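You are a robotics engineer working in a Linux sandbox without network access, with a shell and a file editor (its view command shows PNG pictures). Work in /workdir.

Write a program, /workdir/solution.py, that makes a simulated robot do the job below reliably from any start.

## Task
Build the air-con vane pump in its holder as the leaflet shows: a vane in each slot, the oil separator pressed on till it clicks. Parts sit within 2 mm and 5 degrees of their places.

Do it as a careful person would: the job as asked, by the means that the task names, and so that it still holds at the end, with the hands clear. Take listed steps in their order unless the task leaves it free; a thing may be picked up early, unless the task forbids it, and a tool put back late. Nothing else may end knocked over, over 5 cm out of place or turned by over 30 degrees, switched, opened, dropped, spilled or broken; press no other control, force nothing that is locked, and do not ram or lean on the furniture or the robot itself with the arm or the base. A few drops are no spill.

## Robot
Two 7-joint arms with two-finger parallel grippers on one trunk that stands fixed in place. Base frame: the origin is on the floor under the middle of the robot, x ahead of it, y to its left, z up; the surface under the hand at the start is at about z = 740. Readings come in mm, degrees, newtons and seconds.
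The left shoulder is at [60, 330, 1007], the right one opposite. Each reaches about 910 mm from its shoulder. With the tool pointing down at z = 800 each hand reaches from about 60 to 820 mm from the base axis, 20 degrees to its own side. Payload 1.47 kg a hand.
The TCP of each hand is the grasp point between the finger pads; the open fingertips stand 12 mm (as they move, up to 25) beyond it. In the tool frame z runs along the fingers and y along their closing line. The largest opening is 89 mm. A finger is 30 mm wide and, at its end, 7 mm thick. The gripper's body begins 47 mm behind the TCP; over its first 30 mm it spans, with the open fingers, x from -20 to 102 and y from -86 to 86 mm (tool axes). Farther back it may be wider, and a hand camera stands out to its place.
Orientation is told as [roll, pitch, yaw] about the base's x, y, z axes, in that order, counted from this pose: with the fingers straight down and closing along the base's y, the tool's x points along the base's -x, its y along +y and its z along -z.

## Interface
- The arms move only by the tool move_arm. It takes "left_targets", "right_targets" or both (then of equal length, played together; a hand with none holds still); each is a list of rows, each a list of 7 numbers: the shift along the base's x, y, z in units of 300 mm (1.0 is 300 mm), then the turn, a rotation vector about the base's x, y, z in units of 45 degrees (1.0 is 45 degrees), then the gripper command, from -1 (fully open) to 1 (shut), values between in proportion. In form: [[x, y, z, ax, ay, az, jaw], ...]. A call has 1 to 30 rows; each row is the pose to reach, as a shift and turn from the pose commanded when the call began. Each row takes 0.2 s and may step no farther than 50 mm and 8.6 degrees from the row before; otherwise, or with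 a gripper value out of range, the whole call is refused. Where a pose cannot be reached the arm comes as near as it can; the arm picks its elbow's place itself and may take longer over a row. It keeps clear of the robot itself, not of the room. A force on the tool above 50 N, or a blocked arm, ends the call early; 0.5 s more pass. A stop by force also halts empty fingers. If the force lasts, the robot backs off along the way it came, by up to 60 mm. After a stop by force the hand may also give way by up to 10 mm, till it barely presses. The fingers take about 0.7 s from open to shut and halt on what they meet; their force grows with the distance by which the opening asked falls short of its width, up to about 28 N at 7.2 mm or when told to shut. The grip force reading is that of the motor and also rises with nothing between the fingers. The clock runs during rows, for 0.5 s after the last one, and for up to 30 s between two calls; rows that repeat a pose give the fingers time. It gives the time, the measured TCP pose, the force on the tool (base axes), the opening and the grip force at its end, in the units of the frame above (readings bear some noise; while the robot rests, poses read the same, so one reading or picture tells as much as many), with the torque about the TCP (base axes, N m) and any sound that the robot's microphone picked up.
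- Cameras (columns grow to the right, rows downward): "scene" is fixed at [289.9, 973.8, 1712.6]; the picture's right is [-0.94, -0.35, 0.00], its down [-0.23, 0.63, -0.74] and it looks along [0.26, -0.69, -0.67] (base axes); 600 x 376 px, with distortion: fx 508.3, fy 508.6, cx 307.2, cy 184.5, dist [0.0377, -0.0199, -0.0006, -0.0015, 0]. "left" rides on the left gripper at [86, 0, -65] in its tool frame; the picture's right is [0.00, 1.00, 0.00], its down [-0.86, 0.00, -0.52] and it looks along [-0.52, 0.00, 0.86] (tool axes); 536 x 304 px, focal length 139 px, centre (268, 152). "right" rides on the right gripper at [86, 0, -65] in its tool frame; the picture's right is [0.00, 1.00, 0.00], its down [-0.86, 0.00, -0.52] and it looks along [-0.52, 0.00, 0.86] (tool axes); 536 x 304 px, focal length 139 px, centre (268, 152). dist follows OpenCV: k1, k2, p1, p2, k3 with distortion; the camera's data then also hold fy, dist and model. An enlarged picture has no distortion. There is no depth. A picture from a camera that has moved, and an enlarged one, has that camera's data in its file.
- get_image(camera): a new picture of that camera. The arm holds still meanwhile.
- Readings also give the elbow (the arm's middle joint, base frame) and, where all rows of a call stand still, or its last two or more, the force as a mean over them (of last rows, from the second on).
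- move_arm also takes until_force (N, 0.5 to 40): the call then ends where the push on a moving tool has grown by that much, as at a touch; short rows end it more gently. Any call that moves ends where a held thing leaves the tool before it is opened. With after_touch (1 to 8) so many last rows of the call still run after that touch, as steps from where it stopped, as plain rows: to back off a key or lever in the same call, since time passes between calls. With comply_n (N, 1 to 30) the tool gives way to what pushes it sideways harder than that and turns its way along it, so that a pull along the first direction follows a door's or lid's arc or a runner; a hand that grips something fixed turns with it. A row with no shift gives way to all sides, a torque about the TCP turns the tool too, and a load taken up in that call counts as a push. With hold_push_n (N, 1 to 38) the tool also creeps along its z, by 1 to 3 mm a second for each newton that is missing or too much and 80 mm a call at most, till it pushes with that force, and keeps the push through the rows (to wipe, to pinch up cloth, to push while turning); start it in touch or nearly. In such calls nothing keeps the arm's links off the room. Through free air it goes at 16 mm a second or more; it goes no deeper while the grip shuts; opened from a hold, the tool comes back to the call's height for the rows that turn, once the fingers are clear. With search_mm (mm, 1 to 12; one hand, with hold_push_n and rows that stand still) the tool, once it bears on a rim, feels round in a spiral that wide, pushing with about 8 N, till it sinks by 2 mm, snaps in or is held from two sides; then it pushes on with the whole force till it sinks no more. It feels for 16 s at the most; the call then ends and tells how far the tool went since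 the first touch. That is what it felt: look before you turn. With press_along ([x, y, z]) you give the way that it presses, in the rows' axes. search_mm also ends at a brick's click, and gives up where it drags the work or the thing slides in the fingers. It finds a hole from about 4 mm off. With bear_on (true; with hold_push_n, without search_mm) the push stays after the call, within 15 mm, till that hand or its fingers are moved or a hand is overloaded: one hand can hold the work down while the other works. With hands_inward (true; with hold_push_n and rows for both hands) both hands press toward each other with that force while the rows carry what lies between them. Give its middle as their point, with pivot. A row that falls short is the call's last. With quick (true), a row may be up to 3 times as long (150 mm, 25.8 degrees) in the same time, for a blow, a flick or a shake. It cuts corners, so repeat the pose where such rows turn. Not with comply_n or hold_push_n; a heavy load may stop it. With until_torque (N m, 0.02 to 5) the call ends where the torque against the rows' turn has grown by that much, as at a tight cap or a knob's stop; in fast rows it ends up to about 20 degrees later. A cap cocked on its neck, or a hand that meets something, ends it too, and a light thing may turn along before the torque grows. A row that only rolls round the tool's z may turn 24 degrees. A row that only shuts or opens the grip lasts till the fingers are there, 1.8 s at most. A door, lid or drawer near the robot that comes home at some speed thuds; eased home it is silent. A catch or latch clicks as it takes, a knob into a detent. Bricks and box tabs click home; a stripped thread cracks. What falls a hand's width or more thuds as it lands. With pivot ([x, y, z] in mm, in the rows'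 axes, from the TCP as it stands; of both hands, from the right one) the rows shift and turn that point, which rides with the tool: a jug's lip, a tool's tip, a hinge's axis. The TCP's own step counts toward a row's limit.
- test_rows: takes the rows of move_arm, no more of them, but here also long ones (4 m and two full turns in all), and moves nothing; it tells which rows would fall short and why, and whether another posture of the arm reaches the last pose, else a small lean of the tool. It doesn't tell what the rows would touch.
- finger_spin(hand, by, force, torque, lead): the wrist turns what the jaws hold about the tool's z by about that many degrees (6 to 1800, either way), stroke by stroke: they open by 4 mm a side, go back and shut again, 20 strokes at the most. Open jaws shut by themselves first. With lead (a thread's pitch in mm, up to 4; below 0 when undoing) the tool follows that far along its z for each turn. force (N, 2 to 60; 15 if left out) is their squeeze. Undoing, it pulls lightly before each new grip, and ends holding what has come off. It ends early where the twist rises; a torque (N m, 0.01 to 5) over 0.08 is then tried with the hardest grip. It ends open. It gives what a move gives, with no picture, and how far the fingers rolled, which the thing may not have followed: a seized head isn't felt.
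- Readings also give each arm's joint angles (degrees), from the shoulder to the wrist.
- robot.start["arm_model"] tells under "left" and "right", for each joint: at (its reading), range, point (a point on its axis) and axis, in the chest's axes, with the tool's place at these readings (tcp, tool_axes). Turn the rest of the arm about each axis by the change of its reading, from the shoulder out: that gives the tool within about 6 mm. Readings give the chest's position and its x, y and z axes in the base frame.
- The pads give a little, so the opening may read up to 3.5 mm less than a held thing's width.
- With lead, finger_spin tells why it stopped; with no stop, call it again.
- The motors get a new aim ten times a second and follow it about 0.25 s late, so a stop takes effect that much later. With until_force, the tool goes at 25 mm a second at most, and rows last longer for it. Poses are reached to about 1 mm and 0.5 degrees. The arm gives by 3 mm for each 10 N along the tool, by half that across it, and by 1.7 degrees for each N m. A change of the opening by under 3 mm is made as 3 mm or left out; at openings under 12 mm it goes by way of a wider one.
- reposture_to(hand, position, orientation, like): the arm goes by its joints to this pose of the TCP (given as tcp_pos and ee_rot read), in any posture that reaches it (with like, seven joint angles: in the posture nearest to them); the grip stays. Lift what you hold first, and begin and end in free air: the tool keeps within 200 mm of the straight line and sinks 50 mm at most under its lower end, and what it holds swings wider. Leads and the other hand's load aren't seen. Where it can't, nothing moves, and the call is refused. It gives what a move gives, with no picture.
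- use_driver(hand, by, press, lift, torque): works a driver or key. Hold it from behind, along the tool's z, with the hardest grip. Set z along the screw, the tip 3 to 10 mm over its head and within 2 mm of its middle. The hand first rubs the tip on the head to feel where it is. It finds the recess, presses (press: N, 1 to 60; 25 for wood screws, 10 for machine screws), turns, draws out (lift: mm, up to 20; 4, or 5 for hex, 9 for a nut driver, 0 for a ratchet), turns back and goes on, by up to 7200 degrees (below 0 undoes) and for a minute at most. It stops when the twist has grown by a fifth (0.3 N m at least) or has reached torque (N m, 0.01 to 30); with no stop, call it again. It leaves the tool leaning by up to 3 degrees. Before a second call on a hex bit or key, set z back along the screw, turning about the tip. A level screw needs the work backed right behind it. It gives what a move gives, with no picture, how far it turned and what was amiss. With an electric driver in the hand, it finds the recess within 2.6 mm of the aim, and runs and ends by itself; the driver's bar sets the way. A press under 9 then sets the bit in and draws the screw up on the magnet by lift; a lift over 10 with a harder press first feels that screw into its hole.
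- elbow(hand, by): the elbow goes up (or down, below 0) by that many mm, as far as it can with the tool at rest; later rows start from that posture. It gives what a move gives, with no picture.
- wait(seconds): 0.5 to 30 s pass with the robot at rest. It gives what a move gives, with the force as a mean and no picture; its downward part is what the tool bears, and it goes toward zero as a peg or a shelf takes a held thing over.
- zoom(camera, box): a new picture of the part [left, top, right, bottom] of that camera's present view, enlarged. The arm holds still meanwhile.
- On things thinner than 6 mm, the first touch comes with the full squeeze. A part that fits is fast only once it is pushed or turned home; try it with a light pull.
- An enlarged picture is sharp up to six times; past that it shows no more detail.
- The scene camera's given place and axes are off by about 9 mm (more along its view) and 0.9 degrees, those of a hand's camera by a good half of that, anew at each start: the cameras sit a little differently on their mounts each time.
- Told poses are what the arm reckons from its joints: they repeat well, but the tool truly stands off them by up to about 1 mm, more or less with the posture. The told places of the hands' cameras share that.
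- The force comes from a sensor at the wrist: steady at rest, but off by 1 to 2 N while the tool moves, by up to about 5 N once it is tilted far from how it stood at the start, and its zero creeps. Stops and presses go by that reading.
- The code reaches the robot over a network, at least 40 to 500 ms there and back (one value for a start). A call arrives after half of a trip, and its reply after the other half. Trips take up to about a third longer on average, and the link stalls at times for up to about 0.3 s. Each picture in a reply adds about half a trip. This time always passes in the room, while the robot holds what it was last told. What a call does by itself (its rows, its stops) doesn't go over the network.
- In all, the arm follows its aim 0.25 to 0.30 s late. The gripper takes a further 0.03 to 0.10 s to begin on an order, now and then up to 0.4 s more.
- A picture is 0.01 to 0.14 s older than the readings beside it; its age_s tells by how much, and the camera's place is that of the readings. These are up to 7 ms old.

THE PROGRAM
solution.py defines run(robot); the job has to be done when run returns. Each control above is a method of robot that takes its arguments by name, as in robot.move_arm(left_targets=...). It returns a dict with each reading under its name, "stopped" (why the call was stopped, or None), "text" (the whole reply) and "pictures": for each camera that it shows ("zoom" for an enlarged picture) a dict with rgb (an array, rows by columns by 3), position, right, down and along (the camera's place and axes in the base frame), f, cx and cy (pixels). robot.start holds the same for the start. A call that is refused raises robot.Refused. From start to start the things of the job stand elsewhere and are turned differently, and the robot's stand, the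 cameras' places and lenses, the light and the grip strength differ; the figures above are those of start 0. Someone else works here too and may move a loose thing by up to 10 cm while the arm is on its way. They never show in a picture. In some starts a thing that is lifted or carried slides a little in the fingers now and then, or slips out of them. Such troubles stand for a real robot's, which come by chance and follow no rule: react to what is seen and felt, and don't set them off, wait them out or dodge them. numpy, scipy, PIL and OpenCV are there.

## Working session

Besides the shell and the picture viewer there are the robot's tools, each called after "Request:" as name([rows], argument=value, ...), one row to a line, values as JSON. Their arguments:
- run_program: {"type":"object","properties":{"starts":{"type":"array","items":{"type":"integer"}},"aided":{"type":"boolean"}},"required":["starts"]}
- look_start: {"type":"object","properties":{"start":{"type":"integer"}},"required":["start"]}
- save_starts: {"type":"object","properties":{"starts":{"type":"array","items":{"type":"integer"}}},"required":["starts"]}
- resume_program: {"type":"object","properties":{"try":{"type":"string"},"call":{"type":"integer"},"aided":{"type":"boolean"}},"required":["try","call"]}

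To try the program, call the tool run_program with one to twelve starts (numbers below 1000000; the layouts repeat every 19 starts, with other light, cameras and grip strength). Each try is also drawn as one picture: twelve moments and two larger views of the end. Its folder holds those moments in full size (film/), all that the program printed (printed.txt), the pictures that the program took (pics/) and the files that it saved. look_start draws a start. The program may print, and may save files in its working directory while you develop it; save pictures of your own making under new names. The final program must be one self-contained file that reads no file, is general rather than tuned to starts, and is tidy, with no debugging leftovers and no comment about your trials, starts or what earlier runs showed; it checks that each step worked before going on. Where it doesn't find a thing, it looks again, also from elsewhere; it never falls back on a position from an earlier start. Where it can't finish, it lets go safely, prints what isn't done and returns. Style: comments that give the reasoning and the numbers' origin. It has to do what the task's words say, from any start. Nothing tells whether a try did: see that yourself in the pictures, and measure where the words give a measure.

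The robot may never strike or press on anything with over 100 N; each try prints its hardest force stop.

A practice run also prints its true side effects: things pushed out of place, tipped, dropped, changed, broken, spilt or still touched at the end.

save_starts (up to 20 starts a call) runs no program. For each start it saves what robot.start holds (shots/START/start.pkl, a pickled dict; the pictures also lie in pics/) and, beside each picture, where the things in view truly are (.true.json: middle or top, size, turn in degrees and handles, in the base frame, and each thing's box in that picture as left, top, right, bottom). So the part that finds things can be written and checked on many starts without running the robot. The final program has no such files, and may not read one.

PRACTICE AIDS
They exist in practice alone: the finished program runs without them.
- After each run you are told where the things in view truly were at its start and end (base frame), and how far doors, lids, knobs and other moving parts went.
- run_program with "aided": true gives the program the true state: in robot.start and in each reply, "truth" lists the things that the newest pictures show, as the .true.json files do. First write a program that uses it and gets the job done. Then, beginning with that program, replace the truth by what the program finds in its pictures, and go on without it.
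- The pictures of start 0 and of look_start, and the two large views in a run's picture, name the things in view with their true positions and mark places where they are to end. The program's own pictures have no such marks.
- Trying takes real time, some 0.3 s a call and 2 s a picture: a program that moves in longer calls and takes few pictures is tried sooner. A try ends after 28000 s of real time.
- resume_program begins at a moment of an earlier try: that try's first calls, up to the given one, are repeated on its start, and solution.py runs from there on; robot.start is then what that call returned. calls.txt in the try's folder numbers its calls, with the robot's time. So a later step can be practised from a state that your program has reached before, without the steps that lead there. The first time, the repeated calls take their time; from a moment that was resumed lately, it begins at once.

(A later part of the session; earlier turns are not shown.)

```bash
cd /workdir && cat src/f_bench.py
```

```text
# ------------------------------------------------------------------------------------------------
# The bench: what lies where, and how the hands get about
# ------------------------------------------------------------------------------------------------

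# Where loose parts are looked for, in the pump's frame: on the board first, then round it.
SEARCH_SPOTS = [(70, -150), (70, 150), (-120, 170), (-120, -170), (140, 0), (120, 300), (100, -330), (-250, 0),
                (-120, 380), (-120, -380), (0, 0)]


def note(*words):
    pass


class Bench:
    def __init__(self, robot):
        self.robot = robot
        self.left, self.right = self.arms = [Arm(robot, "left"), Arm(robot, "right")]
        self.site = self.partition = self.leaflet = self.board = self.table = None
        self.head = Thing("front head", HEAD)
        self.pins = [Thing(f"dowel pin {k + 1}", PIN) for k in range(2)]
        self.cylinder, self.rotor = Thing("cylinder", CYLINDER), Thing("rotor", ROTOR)
        self.vanes = [Thing(f"vane {k + 1}", VANE) for k in range(5)]
        self.plate, self.separator = Thing("rear plate", PLATE), Thing("oil separator", SEPARATOR)
        self.parts = [*self.pins, self.cylinder, self.rotor, *self.vanes, self.plate, self.separator]
        self.fitted, self.holders, self.fixtures, self.room = [], {}, [], []
        self.in_holders, self.failed, self.setbacks = set(), [], 0

    def things(self):
        """All that may hide an edge."""
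        return [thing for thing in (self.head, *self.parts, *self.fixtures) if thing.pose is not None]

    def obstacles(self):
        return self.things() + self.room

    # Getting about

    def level(self):
        """Height of travel: over the rotor, wherever it may stand on the board, and over the pump."""
        tops = [thing.points()[:, 2].max() for thing in self.fitted]
        return max([TABLE_HEIGHT + BOARD_Z - TABLE_Z + 94, *tops]) + 14

    def headroom(self, arm, tool):
        points = gripper(tool, min(arm.gap, 60)).points()
        if arm.held:
            points = np.vstack([points, apply(tool @ arm.grasp, arm.held.shape.points)])
        return points[:, 2].min() - self.level()

    def travel(self, arm, goal):
        """Up, across and down."""
        def clear(tool):
            return raised(tool, max(-self.headroom(arm, tool), 0))

        def upright(start, end):
            count = int(abs(end[2, 3] - start[2, 3]) / 25 + 0.96)
            return [raised(start, (end[2, 3] - start[2, 3]) * (k + 1) / count) for k in range(count)]

        start, end = clear(arm.aim), clear(goal)
        across = [start] + [clear(tool) for tool in arm.sweep(start, end)]
        arm.parked = False
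        arrived = arm.play(upright(arm.aim, start)) and arm.cross(across + upright(end, goal), self.partition)
        if not arrived and not arm.stopped and length(goal[:3, 3] - arm.tool[:3, 3]) < 10:
            arrived = arm.straight(goal)
        arm.check_grip()
        if not arrived:
            raise Trouble(f"the {arm.side} arm didn't get there: {arm.stopped or 'it fell short'}")

    def set_site(self, frame, sure=True):
        """The hands wait beside the work, the right one 150 mm off the partition. Till the site is
        sure, that is taken to stand as near as it can: 100 mm outside of the right shoulder."""
        self.site = frame.copy()
        nearest = pose([frame[0, 3], self.right.shoulder[1] - 100 - PARTITION_BOX.high[1], frame[2, 3]])
        self.partition = Thing("partition", PARTITION, self.site if sure else nearest)
        self.leaflet, self.board, self.table = self.room = [
            Thing(name, shape, self.site) for name, shape in (("leaflet", LEAFLET), ("board", BOARD), ("table", TABLE))]
        self.left.home = pose([400, 560, 1000], tool_axes(200))
        self.right.home = pose([400, self.partition.pose[1, 3] + PARTITION_BOX.high[1] + 150, 960], tool_axes(180))
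        for arm in self.arms:
            arm.keep_out = self.other(arm).home[:3, 3]
            arm.parked = length(arm.tool[:3, 3] - arm.home[:3, 3]) < 20

    def park(self, arm):
        if not arm.parked:
            self.travel(arm, arm.home)
            arm.parked = True

    def other(self, arm):
        return self.left if arm is self.right else self.right

    def engage(self, arm):
        """Makes room for this arm."""
        if not self.other(arm).held:
            self.park(self.other(arm))

    def viewpoint(self, arm, point, distance, line=-UP, turn=None, lean=0):
        """(cost, tool pose) from which the camera sees the point from that distance, as nearly
        along that line and with the wrist's turn and the tool's outward lean as near as may be."""
        turn = arm.wrist_turn(arm.tool) if turn is None else turn
        tipping = np.cross(heading(bearing(point - arm.shoulder)), UP)
        options = []
        for yaw, leaning in itertools.product(range(0, 360, 15), (-18, 0, 18, 32)):
            axes = tool_axes(yaw, leaning * tipping)
            # From 45 degrees off the tool's axis on, the fingers are in the way.
            for sight, farther in itertools.product((0, 14, 28), (0, 35, 70)):
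                ray = axes @ rot([0, -sight, 0])[:, 2]
                tool = pose(point - (distance + farther) * ray - axes @ arm.mount[:3, 3], axes)
                if arm.reaches(tool):
                    options.append((angle_between(ray, line) + 0.3 * abs(leaning - lean) + 0.4 * farther
                                    + 0.12 * abs(arm.wrist_turn(tool) - turn), tool))
        for cost, tool in sorted(options, key=lambda option: option[0]):
            if self.headroom(arm, tool) >= 0 and clearance(gripper(tool, WIDEST), self.room) > 20:
                return cost, tool
        return np.inf, None

    def go_to_see(self, point, distance, arm=None, **wishes):
        """Brings the camera of that arm, or of the better placed one, to see the point."""
        choices = [(*self.viewpoint(one, point, distance, **wishes), one) for one in ([arm] if arm else self.arms)]
        _, tool, arm = min(choices, key=lambda choice: choice[0] + 0.1 * length(point - choice[2].shoulder))
        if tool is None:
            raise Trouble("no camera gets there")
        self.engage(arm)
        self.travel(arm, tool)
        arm.open_to(WIDEST)
        return arm

    # Finding things

    def find_board(self):
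        height = TABLE_HEIGHT + BOARD_Z - TABLE_Z
        found = board_outline([View(self.robot.start["pictures"][arm.side], arm) for arm in self.arms], height)
        spots = [np.array([600.0, y, height]) for y in (0, 300, -150)]
        for _ in range(5):
            spot = spots[0] if found is None else found[0]
            spots = spots[1:] + spots[:1]
            self.set_site(pose(spot - [np.mean(BOARD_X), 0, BOARD_Z]), sure=False)
            arm = self.go_to_see(spot, 350, self.left, turn=200, lean=32, line=unit([0.15, 0, -1]))
            view = arm.look(box=[60, 25, 476, 261])
            found = board_outline([view], height)
            if found and np.abs(found[1] - [np.ptp(BOARD_X), np.ptp(BOARD_Y)]).max() < 45:
                self.set_site(pose(found[0], rot([0, 0, found[2]])) @ pose([-np.mean(BOARD_X), 0, -BOARD_Z]))
                return
        raise Trouble("the red board isn't to be seen")

    def calibrate(self, arm):
        """Measures the camera's true place on the tool, with the bare head as the mark: the head
        has to come out at one place, however the tool is turned and tilted."""
        views, centres, finger_views = [], [], []
        turns = (40, 130, 220, 310, 175)
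        if arm.wrist_turn(arm.tool) > 175:
            turns = (310, 220, 130, 40, 175)
        for turn, distance, lean in zip(turns, (170, 230, 170, 200, 170), (0, -18, 32, 0, 18)):
            self.go_to_see(self.head.pose[:3, 3], distance, arm, turn=turn, lean=lean)
            finger_views.append(arm.look(apply(arm.tool, [[15, -52, 2], [15, 52, 2]]), 12))
            view = arm.look(self.head.points(), 16)
            seen = Thing("", HEAD, scan([view], HEAD, [self.head.pose], 27)[0][1])
            seen.pose = refine([view], [seen], [5, 5, 12, 0, 0, 0], reaches=(14, 10, 6, 4, 3, 2))[0]
            seen.pose = best_turn([view], HEAD, seen.pose)
            seen.pose, share = refine([view], [seen], [2, 2, 4, 1, 1, 3])
            note("calib", arm.side, seen.pose[:3, 3], share)
            if share < 0.5:
                continue
            views.append(view)
            centres.append(apply(inverse(view.camera()), seen.pose[:3, 3]))
            # Linear first: tool @ (camera's place + centre as seen) = head, for each view.
            rows = [np.c_[one.tool[:3, :3], -np.eye(3)] for one in views] + [np.diag([0.05] * 3 + [0, 0, 0.4])]
            values = [-apply(one.tool @ NOMINAL_MOUNT, centre) for one, centre in zip(views, centres)]
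            values.append([0, 0, 0, 0, 0, 0.4 * (TABLE_HEIGHT - TABLE_Z)])
            solution = np.linalg.lstsq(np.vstack(rows), np.concatenate(values), rcond=None)[0]
            arm.mount = shifted(NOMINAL_MOUNT, solution[:3])
            self.head.pose = pose(solution[3:], rot([0, 0, wrapped(bearing(seen.pose[:3, 0]), 180)]))
        if len(views) < 4:
            raise Trouble("the front head isn't to be seen in its holder")
        # What counts most is the middle between the fingers, so that is measured by itself and kept.
        midway, first_mount, head = between_fingers(finger_views), arm.mount, self.head.pose

        def mount(x):
            frame = nudged(first_mount, x[:6])
            return shifted(frame, -apply(frame, midway) * [0, 1, 0])

        # The unknowns: the camera's pose, the head's pose, and the arm's own error in each posture.
        def seen_in(k):
            return lambda x: inverse(nudged(views[k].tool, x[12 + 6 * k:18 + 6 * k]) @ mount(x)) @ nudged(head, x[6:12])

        terms = [(view, visible_edges(view, self.head), seen_in(k)) for k, view in enumerate(views)]
        sigma = [4, 4, 4, 0.6, 0.6, 0.6] + [3, 3, 0.3, 0, 0, 2] + [0.4, 0.4, 0.4, 0.08, 0.08, 0.08] * len(views)
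        x, fit = fit_edges(terms, sigma, (14, 10, 8, 6, 4, 3, 3, 2, 2))
        arm.mount, self.head.pose = mount(x), nudged(head, x[6:12])
        tint = np.vstack([tints(view.rgb)[view.colours() == RED] for view in views])
        arm.cast = np.median(tint, axis=0) - COLOURS[RED]
        note("mount", arm.side, arm.mount[:3, 3] - NOMINAL_MOUNT[:3, 3], rot_vector(arm.mount @ inverse(NOMINAL_MOUNT)),
             self.head.pose[:3, 3], bearing(self.head.pose[:3, 0]), fit, arm.cast)

    def lay_out(self):
        """Holders, pins and vanes belong to the board; each is looked at before it is taken. The
        head may be turned a little in its holder, so the row of vane blocks gives the heading."""
        row = Thing("", ROW, self.head.pose)
        view = self.go_to_see(row.middle(), 230).look(row.points(), 14)
        row.pose = scan([view], ROW, [row.pose @ spun(angle) for angle in np.arange(-5, 5.1, 0.4)], 2, step=1.0)[0][1]
        row.pose, share = refine([view], [row], [0.5, 0.5, 0, 0, 0, 0.5], reaches=(4, 3, 2, 1.5), pivot=(0, 0, 0))
        note("row", difference(row.pose, self.head.pose), bearing(row.pose[:3, 0]), share)
        if share < 0.3:
            raise Trouble("the vanes' blocks aren't to be seen")
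        self.set_site(row.pose)
        for parts, shape, spots, turn in ((self.pins, CUP, PIN_CUPS, 0), (self.vanes, BLOCK, VANE_BLOCKS, 90)):
            for part, spot in zip(parts, spots):
                part.pose = self.site @ pose([*spot, BOARD_Z]) @ spun(turn)
                self.holders[part] = Thing("holder", shape, part.pose)
        self.in_holders = set(self.holders)
        self.fixtures = [*self.holders.values(), Thing("stand", STAND, self.site @ pose([*SPARE_STAND, BOARD_Z]))]

    def identify(self, view, points, parts):
        """Of these parts, the one that fits best at one of the points gets its pose there. A large
        part that has gone astray is also tried leaning, unless something fits really well."""
        def fit(part, point, leaning):
            others = [thing for thing in self.things() if thing is not part]
            return *recognise(view, view.project(point), part.shape, others, self.room, leaning), part

        fits = [fit(part, point, False) for part in {part.shape: part for part in parts}.values() for point in points]
        if self.setbacks and max(entry[0] for entry in fits) < 0.75:
            fits += [fit(part, np.mean(points, axis=0), True) for part in parts if part.pose is None and part.shape not in SMALL]
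        merit, frame, part = max(fits, key=lambda entry: entry[0])
        note("patch", points[0], len(points), frame is not None and (merit, apply(frame, part.shape.middle), tilt_of(frame), [part.name]))
        if merit > 0.5:
            part.pose = frame

    def spot_parts(self, arm):
        """Looks for the missing parts from where the camera is: each patch that is neither board
        nor table nor a known thing is enlarged and compared with their models."""
        wide = arm.look(box=[90, 10, 446, 212])
        metal, specks, eye = wide.colours() <= BRASS, wide.specks(11), wide.camera()[:3, 3]
        ground = wide.on_level(np.indices(metal.shape)[::-1].transpose(1, 2, 0), TABLE_HEIGHT)
        untried = (self.table.distance(ground - 5 * UP) < 0) & ~ndimage.binary_dilation(wide.outline([self.leaflet]), iterations=8)
        untried &= np.linalg.norm(ground - eye, axis=2) < 1.7 * (eye[2] - TABLE_HEIGHT)
        for _ in range(10):
            wanted = [part for part in self.parts if part.pose is None]
            known = wide.outline([*self.things(), gripper(wide.tool, wide.gap)])
            strange = untried & ~ndimage.binary_dilation(known, iterations=3)
            found = patches(strange & metal, 30)
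            if any(part.shape in SMALL for part in wanted):
                found += patches(strange & specks, 14)
            if not wanted or not found:
                return
            untried &= ~ndimage.binary_dilation(found[0], iterations=2)
            large = found[0].sum() > 400
            if large:
                # It may also be a known part that someone has moved.
                wanted += [part for part in self.parts if part.shape not in SMALL and part not in self.fitted]
            points = wide.on_level(np.argwhere(found[0])[:, ::-1], TABLE_HEIGHT + 40)
            self.identify(arm.look(points, 45 if large else 30), [points.mean(axis=0)], wanted)

    def slant(self, amount):
        """A line of sight that comes from another side after each setback, in case of glare or shade."""
        return unit(amount * bool(self.setbacks) * heading(100 * self.setbacks) - UP)

    def search_pump(self, part):
        """A part that has fallen onto the pump makes no patch of its own, so it is tried all over the
        top. Slots and rims can feign a part from one side, so it also has to show from the other."""
        top = max([0] + [thing.shape.solids[0].top + thing.pose[2, 3] - self.head.pose[2, 3]
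                         for thing in self.fitted if thing.shape in (CYLINDER, PLATE)])
        points = apply(raised(self.head.pose, top + 4), [radius * heading(angle) for radius, step in ((18, 60), (38, 36))
                                                         for angle in range(0, 360, step)])
        view = self.go_to_see(points.mean(axis=0), 220, line=self.slant(-0.25)).look(points, 40)
        self.identify(view, points if part.shape in SMALL else points[::2], [part])
        try:
            if part.pose is not None:
                self.look_at(part)
        except Lost:
            part.pose = None

    def search(self, spots=None):
        """Looks at one spot after another till every part is known. A spot that no camera gets over
        is left out, as the views overlap."""
        if spots is None:
            spots = apply(self.site, [(*spot, BOARD_Z) for spot in SEARCH_SPOTS]) + self.slant(0.15) * [300, 300, 0]
        for spot in spots:
            if all(part.pose is not None for part in self.parts):
                return
            try:
                self.spot_parts(self.go_to_see(spot, 300, turn=190, lean=18))
            except Trouble as trouble:
                note("search", trouble)
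                continue

    def measure(self, part, view):
        """Brings the part's pose up to date from a close view."""
        views, others = [view], [thing for thing in self.things() if thing is not part]
        if part in self.in_holders:
            holder = self.holders[part]
            part.pose = holder.pose
            part.pose = holder.pose = scan(views, holder.shape, [holder.pose], 5, [part], step=1.0)[0][1]
            part.pose = holder.pose = refine(views, [holder], [1, 1, 0.3, 0, 0, 0.7], [part, *others])[0]
            # The part stands on the board, with half a millimetre of play in its holder.
            part.pose = refine(views, [part], [0.6, 0.6, 0.3, 1.5, 1.5, 1.5], others)[0]
            seen = agreement(views, part, others)
        else:
            part.pose = scan(views, part.shape, [part.pose], 9, others)[0][1]
            fit_loose(views, part, others, [self.board, self.table])
            seen = evidence(view, part, others)
        note("measure", part.name, part.pose[:3, 3], rot_vector(part.pose), seen)
        if seen < 0.5:
            raise Lost(f"the {part.name} isn't where it was")

    def look_at(self, part):
        """A holder is looked at aslant, as from straight above an empty one has the same edges as a full one."""
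        in_holder = part in self.in_holders
        line = unit(-0.6 * self.site[:3, 0] - UP) if in_holder else self.slant(0.35)
        view = self.go_to_see(part.middle(), 190, line=line).look(part.points(), 24 if part is self.rotor else 14)
        self.measure(part, view)
        if in_holder:
            edges = visible_edges(view, part, self.things())
            note("top", confirmed(view, part.pose, edges[edges[:, 2] > 22]))
            if confirmed(view, part.pose, edges[edges[:, 2] > 22]) < 0.4:
                raise Lost(f"the {part.name} isn't in its holder")

    def see_pump(self, view):
        """Brings the pump's pose up to date: the head can turn and shift a little in its holder,
        and each posture of an arm has an error of its own."""
        built = [self.head, *self.fitted]
        turning = [thing for thing in self.fitted if thing.shape in (ROTOR, VANE)]
        frame, share = refine([view], built, [1, 1, 0.2, 0, 0, 0.7], self.things(), reaches=(9, 6, 4, 3, 2, 1.5))
        note("pump", difference(frame, self.head.pose), share)
        if share < 0.3:
            return False
        move_all(built, frame)
        if turning and self.plate not in self.fitted:
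            frame, share = refine([view], turning, [0.15, 0.15, 0, 0, 0, 1], self.things())
            note("rotor", difference(frame, self.rotor.pose), share)
            move_all(turning, frame)
        return True

    def side_view(self, holder):
        """A picture of a held part from the other hand's camera, as nearly along the closing line
        as may be. The pump in it ties the picture to the holding arm's frame."""
        arm, part = self.other(holder), holder.held
        point, hand = part.middle(), gripper(holder.tool, holder.gap)
        tipping = np.cross(heading(bearing(point - arm.shoulder)), UP)
        options = []
        for side, yaw, lean in itertools.product(range(60, 151, 15), range(0, 360, 15), (0, 18, 32)):
            away, axes = heading(arm.sign * side), tool_axes(yaw, lean * tipping)
            tool = pose(point + 260 * away + 150 * UP - axes @ arm.mount[:3, 3], axes)
            x, y, z = apply(inverse(tool @ arm.mount), point)
            if arm.reaches(tool) and abs(x) < 1.2 * z and -0.8 * z < y < 0.1 * z:
                cost = 90 * abs(away @ holder.tool[:3, 0]) + 0.2 * lean + 0.05 * abs(arm.wrist_turn(tool) - arm.wrist_turn(arm.tool))
                options.append((cost, tool))
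        for _, tool in sorted(options, key=lambda option: option[0]):
            if self.headroom(arm, tool) >= 0 and all(clearance(gripper(step, WIDEST), [hand, self.leaflet], 50) > 45
                                                     for step in arm.sweep(arm.aim, tool)):
                break
        else:
            raise Trouble("the other camera can't get beside the part")
        self.travel(arm, tool)
        view = arm.look(np.vstack([part.points(), self.head.points()]), 10)
        self.park(arm)
        seen = [Thing(thing.name, thing.shape, thing.pose) for thing in (self.head, *self.fitted)]
        widest = [thing for thing in seen if thing.shape in (HEAD, CYLINDER)][-1]
        found = scan([view], widest.shape, [widest.pose], 8, [part, hand, *seen], "all", step=1.0)[0][1]
        move_all(seen, shifted(seen[0].pose, found[:3, 3] - widest.pose[:3, 3]))
        frame, share = refine([view], seen, [1.5, 1.5, 0.5, 0, 0, 0.5], [part, hand])
        note("side", difference(frame, self.head.pose), share)
        if share > 0.35:
            view.tool = self.head.pose @ inverse(frame) @ view.tool
        return view
```

```bash
cd /workdir && cat src/g_job.py
```

```text
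# ------------------------------------------------------------------------------------------------
# The job
# ------------------------------------------------------------------------------------------------

# Heights of the parts' undersides over the head's top, and how far above that each first engages.
PLACES = {PIN: (-9, 9), CYLINDER: (0, 45), ROTOR: (-40, 40), VANE: (0, 36), PLATE: (36, 18), SEPARATOR: (48, 14)}
# Within this height over its place a part is past all rims and may be let go. The press fits grip
# before they are home: a pin from 6.6 mm on, the separator in its last 2 mm.
GUIDED = {PIN: 8.0, CYLINDER: 30.0, ROTOR: 30.0, VANE: 1.5, PLATE: 7.0, SEPARATOR: 4.5}
# A part that looks this much too high isn't home.
PROUD = {CYLINDER: 2.5, ROTOR: 2.5, VANE: 6.0, PLATE: 2.0}
PRESSABLE = (PIN, PLATE, SEPARATOR)
# How often a part is tried, and how often it is looked for in vain, before it is given up.
ATTEMPTS, SEARCHES = 20, 3
# Where a part that meets a rim is tried next: shifts along the tool's x and y, and a turn.
PECKS = [(0, 0, 0), (1.3, 0, 0), (-1.3, 0, 0), (0, 1, 0), (0, -1, 0), (0, 0, 2.5), (0, 0, -2.5)]


class Job(Bench):
    def place_of(self, part):
        frame = self.head.pose @ pose([0, 0, PLACES[part.shape][0]])
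        if part.shape is PIN:
            return frame @ pose([*PIN_HOLES[self.pins.index(part)], 0])
        if part.shape is ROTOR:
            # One slot points along the bore's long axis, as in the leaflet.
            return frame @ spun(-90)
        if part.shape is VANE:
            # Against the slot's inner end a vane is 17 mm from the axis; the bore leaves it 1.4 mm or more.
            return self.rotor.pose @ spun(SLOT_ANGLES[self.vanes.index(part)]) @ pose([17.8, 0, 40])
        return frame

    def goals(self, part):
        """The poses in which the part counts as in its place."""
        period = 180 if part.shape is VANE else part.shape.period or 15
        return [self.place_of(part) @ spun(angle) for angle in range(0, 360, period)]

    def offset(self, part):
        """How far the part's underside is beside its place, and how far over it."""
        x, y, z = apply(inverse(self.place_of(part)), part.pose[:3, 3])
        return np.hypot(x, y), z

    def in_pump(self, part):
        """Whether the part needs no new grip: it is in its place, or a press will bring it there."""
        beside, over = self.offset(part)
        return beside < 3 and over < (GUIDED if part.shape in PRESSABLE else PROUD)[part.shape] and tilt_of(part.pose) < 6

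    def planner(self, part):
        return Planner(self.arms, part, self.obstacles(), self.level(), self.failed)

    # Taking

    def fetch(self, part):
        """Gets the part into a hand. Gives that hand, and whether it came by way of the other one."""
        if part not in self.in_holders:
            self.look_at(part)
        planner, plan = self.planner(part), None
        if tilt_of(part.pose) < (35 if part.shape in SIDE_GRIPS else 70):
            # A part that no grasp brings to its place is taken anyway, and then set down nearer.
            plan = planner.for_upright(self.goals(part)) or planner.for_upright([part.pose])
        elif part.shape in SIDE_GRIPS:
            plan = planner.for_lying()
        if plan is None:
            if part not in self.in_holders:
                self.drag(part)
            raise Trouble(f"no hand can take the {part.name} as it lies")
        note("plan", part.name, plan.arm.side, plan.grasp[:3, 3], 180 - tilt_of(plan.grasp), plan.early, plan.width)
        tool = part.pose @ plan.grasp
        try:
            self.take(part, plan)
            return (self.hand_over(plan.arm), True) if plan.goal is None else (plan.arm, False)
        except Trouble:
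            self.failed.append((plan.arm, tool))
            raise

    def drag(self, part):
        """Draws a lying part that the fingers don't get round into the open, under their shut tips."""
        found = self.planner(part).for_dragging()
        if found is None:
            return
        arm, tool, shift = found
        note("drag", arm.side, 180 - tilt_of(tool), shift)
        self.engage(arm)
        arm.open_to(0)
        self.travel(arm, raised(tool, 25))
        arm.feel(tool[2, 3] - 3, 3)
        note("on it", difference(arm.tool, tool))
        if abs(arm.tool[2, 3] - tool[2, 3]) < 2.8:
            arm.straight(shifted(arm.aim, shift), step=3, hold_push_n=4, press_along=[0, 0, -1])
            note("dragged", difference(arm.tool, tool), arm.force)
            part.pose = shifted(part.pose, shift)
        arm.aim = arm.tool
        arm.straight(raised(arm.aim, HOVER))

    def take(self, part, plan):
        arm, lying = plan.arm, plan.goal is None
        self.engage(arm)
        arm.open_to(WIDEST)
        before, middle, tool = part.pose, part.middle(), part.pose @ plan.grasp
        way = way_out(tool) if lying else part.pose[:3, 2]
        for height in np.arange(HOVER, 140, 15):
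            hover = shifted(tool, height * way)
            if clearance(gripper(hover, WIDEST), self.obstacles()) > 8:
                break
        self.travel(arm, hover)
        self.measure(part, arm.look(part.points(), 10))
        part.pose = turned_like(part.shape, part.pose, before)
        if length(part.middle() - middle) > 5 or length(difference(part.pose, before)[3:]) > (14 if lying else 6):
            raise Trouble(f"the {part.name} has moved")
        arm.open_to(opening(plan.width))
        if lying:
            # The picture gives place and heading; the height is felt, as a thin part leaves no room for error.
            turn = wrapped(bearing(part.pose[:3, 2]) - bearing(before[:3, 2]))
            tool = nudged(tool, np.r_[(part.middle() - middle) * [1, 1, 0], turn * UP], apply(inverse(tool), middle))
            arm.straight(shifted(tool, (22 + plan.width / 2) * way))
            arm.straight(shifted(tool, -2 * way), step=4, until_force=3)
            if arm.tool[2, 3] > tool[2, 3] + 3:
                raise Trouble(f"the fingers met something on their way to the {part.name}")
            self.grip(arm, part, inverse(arm.tool) @ part.pose, plan.width)
        else:
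            self.close_in(part, plan)
        self.in_holders.discard(part)
        arm.straight(shifted(arm.aim, 20 * way), step=5)
        note("lifted", arm.gap, arm.force, arm.torque)
        arm.check_grip()

    def close_in(self, part, plan):
        """Brings the fingers in along the part's axis, and grips."""
        arm, tool = plan.arm, part.pose @ plan.grasp
        arm.straight(part.pose @ raised(plan.grasp, 25))
        if not arm.straight(tool, step=5, until_force=5):
            raise Trouble(f"the fingers met something on their way to the {part.name}")
        arm.settle(tool)
        self.grip(arm, part, inverse(plan.grasp), plan.width)

    def grip(self, arm, part, grasp, width):
        arm.open_to(0)
        arm.rest()
        note("gripped", part.name, arm.gap, width, arm.force)
        # The pads give, so the opening reads up to 3.5 mm under the width.
        if not max(width - 3.6, 2) < arm.gap < width + 3:
            missed = Lost if arm.gap < 2 else Trouble
            arm.open_to(opening(width))
            raise missed(f"the fingers didn't shut on the {part.name}")
        arm.held, arm.grasp, arm.width = part, grasp, arm.gap

    def hand_over(self, giver):
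        """Passes a part that was taken lying to the other hand, which takes it as if it stood."""
        part, taker = giver.held, self.other(giver)
        shape = part.shape
        if shape in SMALL and inverse(giver.grasp)[2, 3] > shape.middle[2]:
            giver.grasp, part.pose = end_for_end(shape, giver.grasp), end_for_end(shape, part.pose)
        # Over the free table before the board, where both arms are half stretched.
        point = np.array([500, 20 + self.site[1, 3] / 2, self.level() + 50])
        found = self.planner(part).for_passing(giver, taker, self.goals(part), point)
        if found is None:
            raise Trouble(f"the {part.name} can't change hands as it is held")
        plan, meeting = found
        note("passing", plan.grasp[:3, 3], 180 - tilt_of(plan.grasp), tilt_of(meeting), 180 - tilt_of(meeting @ inverse(giver.grasp)))
        self.travel(giver, meeting @ inverse(giver.grasp))
        self.engage(taker)
        taker.open_to(WIDEST)
        self.travel(taker, part.pose @ raised(plan.grasp, 110))
        # Two pictures from different distances tell how far off the part is.
        views = [taker.look(part.points(), 16)]
        taker.straight(part.pose @ raised(plan.grasp, 45))
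        views.append(taker.look(part.points(), 14))
        before, hand = part.pose, [gripper(giver.tool, giver.gap)]
        # Of a thin part that shows only its edge between the fingers, a slide can't be seen.
        edge_on = shape in SMALL and abs(giver.tool[:3, 1] @ taker.tool[:3, 1]) > 0.7
        self.find_in_fingers(giver, views, hand, play=2.0, freedom=0.1 if edge_on else 1.0)
        part.pose = best_turn(views, shape, part.pose, hand)
        part.pose, share = refine(views, [part], [1, 1, 1, 2, 2, 2], hand)
        note("offered", (difference(part.pose, before).reshape(2, 3) @ giver.tool[:3, :3]).ravel(), share)
        # The grasp stays as it was planned, whichever way the part turned out to be rolled.
        roll = 0 if shape is VANE else bearing(part.pose[:3, :3].T @ before[:3, 0])
        plan.grasp = spun(roll) @ plan.grasp
        if share < 0.3 or clearance(gripper(part.pose @ plan.grasp, opening(plan.width)), hand) < 0.5:
            raise Trouble(f"the {part.name} has shifted in the fingers")
        taker.open_to(opening(plan.width))
        self.close_in(part, plan)
        giver.held = None
        giver.open_to(opening(giver.width))
        self.back_off(giver, 70)
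        self.park(giver)
        taker.check_grip()
        return taker

    def back_off(self, arm, distance):
        arm.straight(shifted(arm.aim, -distance * arm.aim[:3, 2]), step=12)

    def set_down(self, arm):
        """Lays what the hand holds on a free spot of the table, upright if it is held that way."""
        part = arm.held
        upright = tilt_of(arm.grasp) > 115 and tilt_of(part.pose) < 60
        axes = rot(swing(part.pose[:3, 2], UP) if upright else swing(arm.tool[:3, 2], -UP)) @ part.pose[:3, :3]
        others = [thing for thing in self.things() if thing is not part]
        options = []
        for x, y, yaw in itertools.product((-185, -250), range(-200, 201, 50), range(0, 360, 30)):
            spot = apply(self.site, [x, y, TABLE_Z])
            frame = laid_down(part.shape, rot([0, 0, yaw]) @ axes, spot, spot[2])
            tool = frame @ inverse(arm.grasp)
            free = min(length((thing.middle() - spot)[:2]) - thing.shape.size for thing in others)
            options.append((arm.strain(tool) + 0.5 * max(100 - free, 0) + 0.03 * length(spot - [500, 50 * arm.sign, spot[2]])
                            + 0.03 * abs(arm.wrist_turn(tool) - arm.joints[6] - 180), tool))
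        tool = min(options, key=lambda option: option[0])[1]
        self.engage(arm)
        self.travel(arm, raised(tool, 15))
        arm.feel(tool[2, 3] - 10, 3 + max(-arm.force[2], 0))
        self.let_go(arm)

    # Carrying

    def find_in_fingers(self, arm, views, others, play=0.5, freedom=1.0):
        """Fits the held part anew. With full freedom it may have slid 12 mm along the pads and pivoted
        30 degrees between them; across them it has only so much play. Gives the confirmed share."""
        part, axes = arm.held, arm.tool[:3, :3]
        shape, pivot = part.shape, apply(inverse(arm.grasp), [0, 0, fingertip(arm.gap) - 8])
        frames = [nudged(arm.tool @ arm.grasp, np.r_[aside * axes[:, 1], pitch * axes[:, 1]], pivot)
                  for pitch in freedom * np.arange(-30, 31, 3) for aside in ([0] if play < 1 else [-play, 0, play])]
        sigma = [4 * freedom, play, 4 * freedom, 0.3 + play, 6 * freedom, 2 * bool(shape.period) + play * (play > 1)]
        fits = [refine(views, [Thing("", shape, frame)], sigma, others, axes=axes)
                for _, frame in scan(views, shape, frames, 12 * freedom, others, "all", plane=axes.T[::2])[:4]]
        part.pose, share = max(fits, key=lambda fit: fit[1])
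        return share

    def check_hold(self, arm, doubt):
        """Measures the part in the fingers."""
        part = arm.held
        view = arm.look(part.points(), 12)
        arm.check_grip()
        shape, expected, axes = part.shape, part.pose, arm.tool[:3, :3]
        others = [thing for thing in self.things() if thing is not part]
        kept, share = refine([view], [part], [0.8, 0.5, 0.25, 0.4, 0.5, 2 * bool(shape.period)], others, axes=axes)
        part.pose = kept
        note("in hand", (difference(part.pose, expected).reshape(2, 3) @ axes).ravel(), share, arm.gap, arm.force)
        if shape in SMALL:
            # The hand's camera lies in the plane in which these slide. It shows whether both ends
            # are still in place; where they have gone takes a view from the side.
            edges = visible_edges(view, part, others)
            edges = edges[np.abs(edges[:, 3:] @ part.pose[:3, :3].T @ axes[:, 1]) > 0.7]
            ends = [confirmed(view, part.pose, edges[(edges[:, 2] > shape.middle[2]) == top]) for top in (False, True)]
            note("ends", np.array(ends))
            if doubt or min(ends) < 0.25 or length(difference(kept, expected)[:3]) > 1.3:
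                share = self.find_in_fingers(arm, [view, self.side_view(arm)], others)
                note("slid", (difference(part.pose, expected).reshape(2, 3) @ axes).ravel(), share)
        else:
            moved_share = self.find_in_fingers(arm, [view], others)
            note("free", (difference(part.pose, expected).reshape(2, 3) @ axes).ravel(), moved_share)
            if moved_share < share + 0.06:
                part.pose = kept
        arm.grasp = inverse(arm.tool) @ part.pose
        # The cylinder hangs beside the fingers, and tips unless they reach 12 mm down its wall.
        if shape is CYLINDER and apply(inverse(arm.grasp), [0, 0, fingertip(arm.gap)])[2] > 36 - 12:
            raise Trouble("the cylinder has slid down in the fingers")

    def plan_held(self, arm):
        part = arm.held
        plan = self.planner(part).for_held(arm, inverse(arm.grasp), arm.width, self.goals(part), arm.joints[6] + 180, 0.2)[1]
        if plan is None:
            raise Trouble(f"the {part.name} can't be put in as it is held")
        return plan

    def put(self, arm, doubt):
        """Tells whether the part went in; if not, it is still held."""
        part = arm.held
        shape, entry = part.shape, PLACES[part.shape][1]
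        plan = self.plan_held(arm)
        hover = raised(plan.goal, entry + 14) @ plan.grasp
        # Beside the pump, the part shows against the board and doesn't hide the pump.
        shifts = ([-75, 0, 0], [-40, 90, 0], [-40, -90, 0], [0, 105, 0], [0, -105, 0], [0, 0, 0])
        asides = [shifted(hover, hover[:3, :3] @ shift * [1, 1, 0] + 15 * UP) for shift in shifts]
        self.travel(arm, max(asides, key=arm.reaches))
        self.check_hold(arm, doubt)
        if shape in (CYLINDER, PLATE):
            self.see_pump(arm.look(self.head.points(), 25))
        plan = self.plan_held(arm)
        self.travel(arm, raised(plan.goal, entry + 14) @ plan.grasp)
        if shape not in (CYLINDER, PLATE):
            self.see_pump(arm.look(self.head.points(), 14))
        goal = turned_like(shape, self.place_of(part), plan.goal)
        across = (goal @ plan.grasp)[:3, 1]
        for along, aside, turn in PECKS if doubt else PECKS[:1]:
            arm.check_grip()
            tool = nudged(goal, np.r_[along * np.cross(across, -UP) + aside * across, turn * UP]) @ plan.grasp
            arm.settle(raised(tool, entry + 3))
            # The weight that the pump takes over counts as a push.
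            weight = max(-arm.force[2], 0)
            for force in (6, 9, 12):
                arm.feel(tool[2, 3] + (plan.early or -3), force + weight)
                short = arm.tool[2, 3] - tool[2, 3] - plan.early
                note("down", difference(arm.tool, tool), arm.force, arm.torque, "short", short)
                # A part that is past the rim may rub a little; one that bears on it isn't forced.
                if shape is PIN or not 1.5 < short < entry - plan.early - 2.5:
                    break
            arm.check_grip()
            if short < GUIDED[shape] and (shape is not VANE or self.seat_vane(arm) and self.drop_vane(arm)):
                self.let_go(arm)
                part.pose = goal
                return True
            arm.straight(raised(tool, entry + 4), step=8)
        return False

    def seat_vane(self, arm):
        """Slides the vane to the inner end of its slot. That it stops there shows that it is in."""
        before, inward = arm.force, -self.place_of(arm.held)[:3, 0]
        for _ in range(3):
            arm.straight(shifted(arm.aim, 1.2 * inward))
            note("inward", (arm.force - before) @ inward)
            if (before - arm.force) @ inward > 1.3:
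                return True
        return False

    def drop_vane(self, arm):
        """Lets the vane slide home. It is as black as its slot, so the fingers feel whether it has
        gone: they then shut on nothing."""
        vane = arm.held
        for _ in range(3):
            arm.held = None
            arm.open_to(opening(arm.width))
            arm.open_to(0)
            note("dropped", arm.gap)
            if arm.gap < 2:
                return True
            arm.held = vane
            arm.straight(shifted(arm.aim, self.place_of(vane)[:3, 0]))
        return False

    def let_go(self, arm):
        arm.open_to(opening(arm.width))
        arm.held = None
        arm.straight(raised(arm.aim, HOVER), step=12)
        arm.open_to(WIDEST)

    # In the pump

    def inspect(self, arm, part):
        """Looks at a part in the pump, from where the hand is. Tells whether it is home."""
        shape = part.shape
        view = arm.look(np.vstack([part.points(), self.head.points()]), 6)
        self.see_pump(view)
        goal = turned_like(shape, self.place_of(part), part.pose)
        others = [thing for thing in self.things() if thing is not part]
        heights = [raised(goal, height) for height in np.arange(0, PLACES[shape][1] + 1, 1.5)]
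        part.pose = scan([view], shape, heights, 0, others, "all")[0][1]
        part.pose, share = refine([view], [part], [0.2, 0.2, 1, 0.3, 0.3, 2 * bool(shape.period)], others)
        note("inspect", part.name, difference(part.pose, goal), share)
        if share < 0.35:
            raise Lost(f"the {part.name} isn't in its place")
        return self.offset(part)[1] < PROUD[shape]

    def press_home(self, part):
        """Presses on the part's top with the shut fingertips, as it would slide in a grip. They also
        feel its height. Gives the hand that did it."""
        shape = part.shape
        top = part.shape.solids[-1].top * UP
        place = apply(self.place_of(part), top)
        found = self.planner(part).for_pressing(place)
        if found is None:
            raise Trouble(f"no hand gets on top of the {part.name}")
        arm, tool = found
        self.engage(arm)
        self.travel(arm, raised(tool, 40))
        self.see_pump(arm.look(self.head.points(), 14))
        tool = shifted(tool, apply(self.place_of(part), top) - place)
        arm.open_to(0)
        arm.settle(raised(tool, PLACES[shape][1] + 4))
        if arm.feel(tool[2, 3] - 5, 3):
            raise Lost(f"the {part.name} isn't under the fingertips")
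        heights = [arm.tool[2, 3] - tool[2, 3]]
        note("touch", difference(arm.tool, tool))

        def home():
            heights.append(arm.tool[2, 3] - tool[2, 3])
            if shape is SEPARATOR:
                return self.left.heard_click or self.right.heard_click
            # A pin may stick for a while 3 mm short of its end, which comes after 5.5 to 7.5 mm.
            return heights[-1] < 2.5 and heights[-2] - heights[-1] < 0.4 and heights[0] - heights[-1] > 5.2

        # The arm knows the height of its fingertips only to 2 mm.
        pressed = arm.press(tool, home) or (shape is not SEPARATOR and heights[-1] < 2.5)
        note("pressed", np.array(heights), pressed)
        arm.straight(raised(tool, 40))
        arm.open_to(WIDEST)
        part.pose = raised(turned_like(shape, self.place_of(part), part.pose), 0 if pressed else heights[-1])
        if not pressed:
            raise Trouble(f"the {part.name} doesn't go home")
        return arm

    def straighten(self, pin):
        """A seated pin can lean by several degrees, and then misses its hole in the cylinder. The
        flat pads set it upright along their closing line, so it is squeezed twice, crosswise."""
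        pin.pose = self.place_of(pin)
        found = self.planner(pin).for_straightening()
        if found is None:
            raise Trouble(f"no hand gets round the {pin.name}")
        arm, both = found
        self.engage(arm)
        for grasp in both:
            self.travel(arm, raised(self.place_of(pin) @ grasp, HOVER))
            arm.open_to(30)
            self.see_pump(arm.look(self.head.points(), 14))
            tool = self.place_of(pin) @ grasp
            if not arm.straight(tool, step=5, until_force=3):
                raise Trouble(f"the fingers met something on their way to the {pin.name}")
            arm.settle(tool)
            arm.open_to(0)
            arm.rest()
            note("squeezed", arm.gap, arm.force, difference(arm.tool, tool))
            there = arm.gap > 3
            arm.open_to(opening(arm.gap))
            arm.straight(raised(tool, HOVER), step=12)
            if not there:
                raise Trouble(f"the {pin.name} isn't in its hole")
        arm.open_to(WIDEST)

    def check_seat(self, arm, part):
        """A pin is home where it sinks no more, the separator when it has clicked, a vane when it
        has left the fingers; the other parts are looked at."""
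        shape = part.shape
        if shape in (PIN, SEPARATOR) or (shape is PLATE and not self.inspect(arm, part)):
            arm = self.press_home(part)
        if shape is PIN:
            self.straighten(part)
        elif shape in (CYLINDER, ROTOR, PLATE) and not self.inspect(arm, part):
            raise Trouble(f"the {part.name} stands proud")

    # The order of work

    def free_hands(self):
        for arm in sorted(self.arms, key=lambda arm: bool(arm.held)):
            if arm.held:
                self.set_down(arm)
            elif not arm.parked:
                self.back_off(arm, 30)

    def relocate(self, part):
        """Looks for a part that was lost, and tells whether it is found. It may have fallen into its
        place or back into its holder, where it would be taken for a piece of these."""
        if part.pose is None:
            self.search()
            return part.pose is not None
        last, over_place = part.pose, self.offset(part)[0] < 25
        guesses = [(self.place_of(part), False)] if over_place and part.shape is not VANE else []
        if part in self.holders:
            guesses.append((self.holders[part].pose, True))
        for part.pose, in_holder in guesses:
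            self.in_holders = self.in_holders | {part} if in_holder else self.in_holders - {part}
            try:
                self.look_at(part)
                return True
            except Lost:
                continue
        self.in_holders.discard(part)
        part.pose = None
        searches = [lambda: self.search([last[:3, 3] * [1, 1, 0] + TABLE_HEIGHT * UP]), self.search]
        over_pump = length((last[:3, 3] - self.head.pose[:3, 3])[:2]) < 50
        searches.insert(1 if over_pump else 2, lambda: self.search_pump(part))
        for search in searches:
            search()
            if part.pose is not None:
                return True
        # A vane in its slot looks much like the empty slot; a pin is felt for.
        fallen_in = over_place and part.shape in SMALL
        part.pose = self.place_of(part) if fallen_in else last
        return fallen_in

    def fit(self, part):
        """Takes step after step, each chosen from what was last seen and felt, till the part sits."""
        lost, pushed_pins, self.failed, searches = False, False, [], SEARCHES
        for arm in self.arms:
            arm.heard_click = False
        for self.setbacks in range(ATTEMPTS):
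            try:
                if self.setbacks:
                    self.free_hands()
                if (lost or part.pose is None) and not self.relocate(part):
                    searches -= 1
                    if not searches:
                        break
                    raise Lost(f"the {part.name} isn't to be seen")
                lost = False
                if self.in_pump(part):
                    arm = self.go_to_see(part.middle(), 170)
                else:
                    # A cylinder that didn't go on may have pushed the pins aside. They are set upright
                    # again once it is out of the fingers' way.
                    if pushed_pins and self.offset(part)[0] > 130:
                        for pin in self.pins:
                            self.straighten(pin)
                        pushed_pins = False
                    arm, doubt = self.fetch(part)
                    pushed_pins = part is self.cylinder
                    if not (self.put(arm, doubt) or self.put(arm, True)):
                        raise Trouble(f"the {part.name} doesn't go in")
                self.check_seat(arm, part)
                self.fitted.append(part)
                return
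            except (Trouble, self.robot.Refused) as trouble:
                note("TROUBLE", trouble)
                lost |= isinstance(trouble, Lost)
        raise Trouble(f"the {part.name} couldn't be fitted")

    def build(self):
        self.find_board()
        self.head.pose = self.site
        for arm in self.arms:
            self.calibrate(arm)
        self.lay_out()
        self.search()
        for part in self.parts:
            self.fit(part)

    def clear_away(self):
        """Leaves nothing in the hands, and the hands beside the work."""
        for _ in range(3):
            try:
                if any(arm.held for arm in self.arms):
                    self.free_hands()
                for arm in sorted(self.arms, key=lambda arm: arm.parked):
                    self.park(arm)
                return
            except (Trouble, self.robot.Refused) as trouble:
                print(f"Setback: {trouble}.")


def run(robot):
    job = Job(robot)
    try:
        job.build()
    except Exception as trouble:
        # Whatever ends the work, the hands still have to let go and withdraw.
        note(__import__("traceback").format_exc())
        print(f"Stopped: {trouble}.")
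    job.clear_away()
    missing = [part.name for part in job.parts if part not in job.fitted]
    print(f"Not fitted: {', '.join(missing)}." if missing else "The pump is built.")
```

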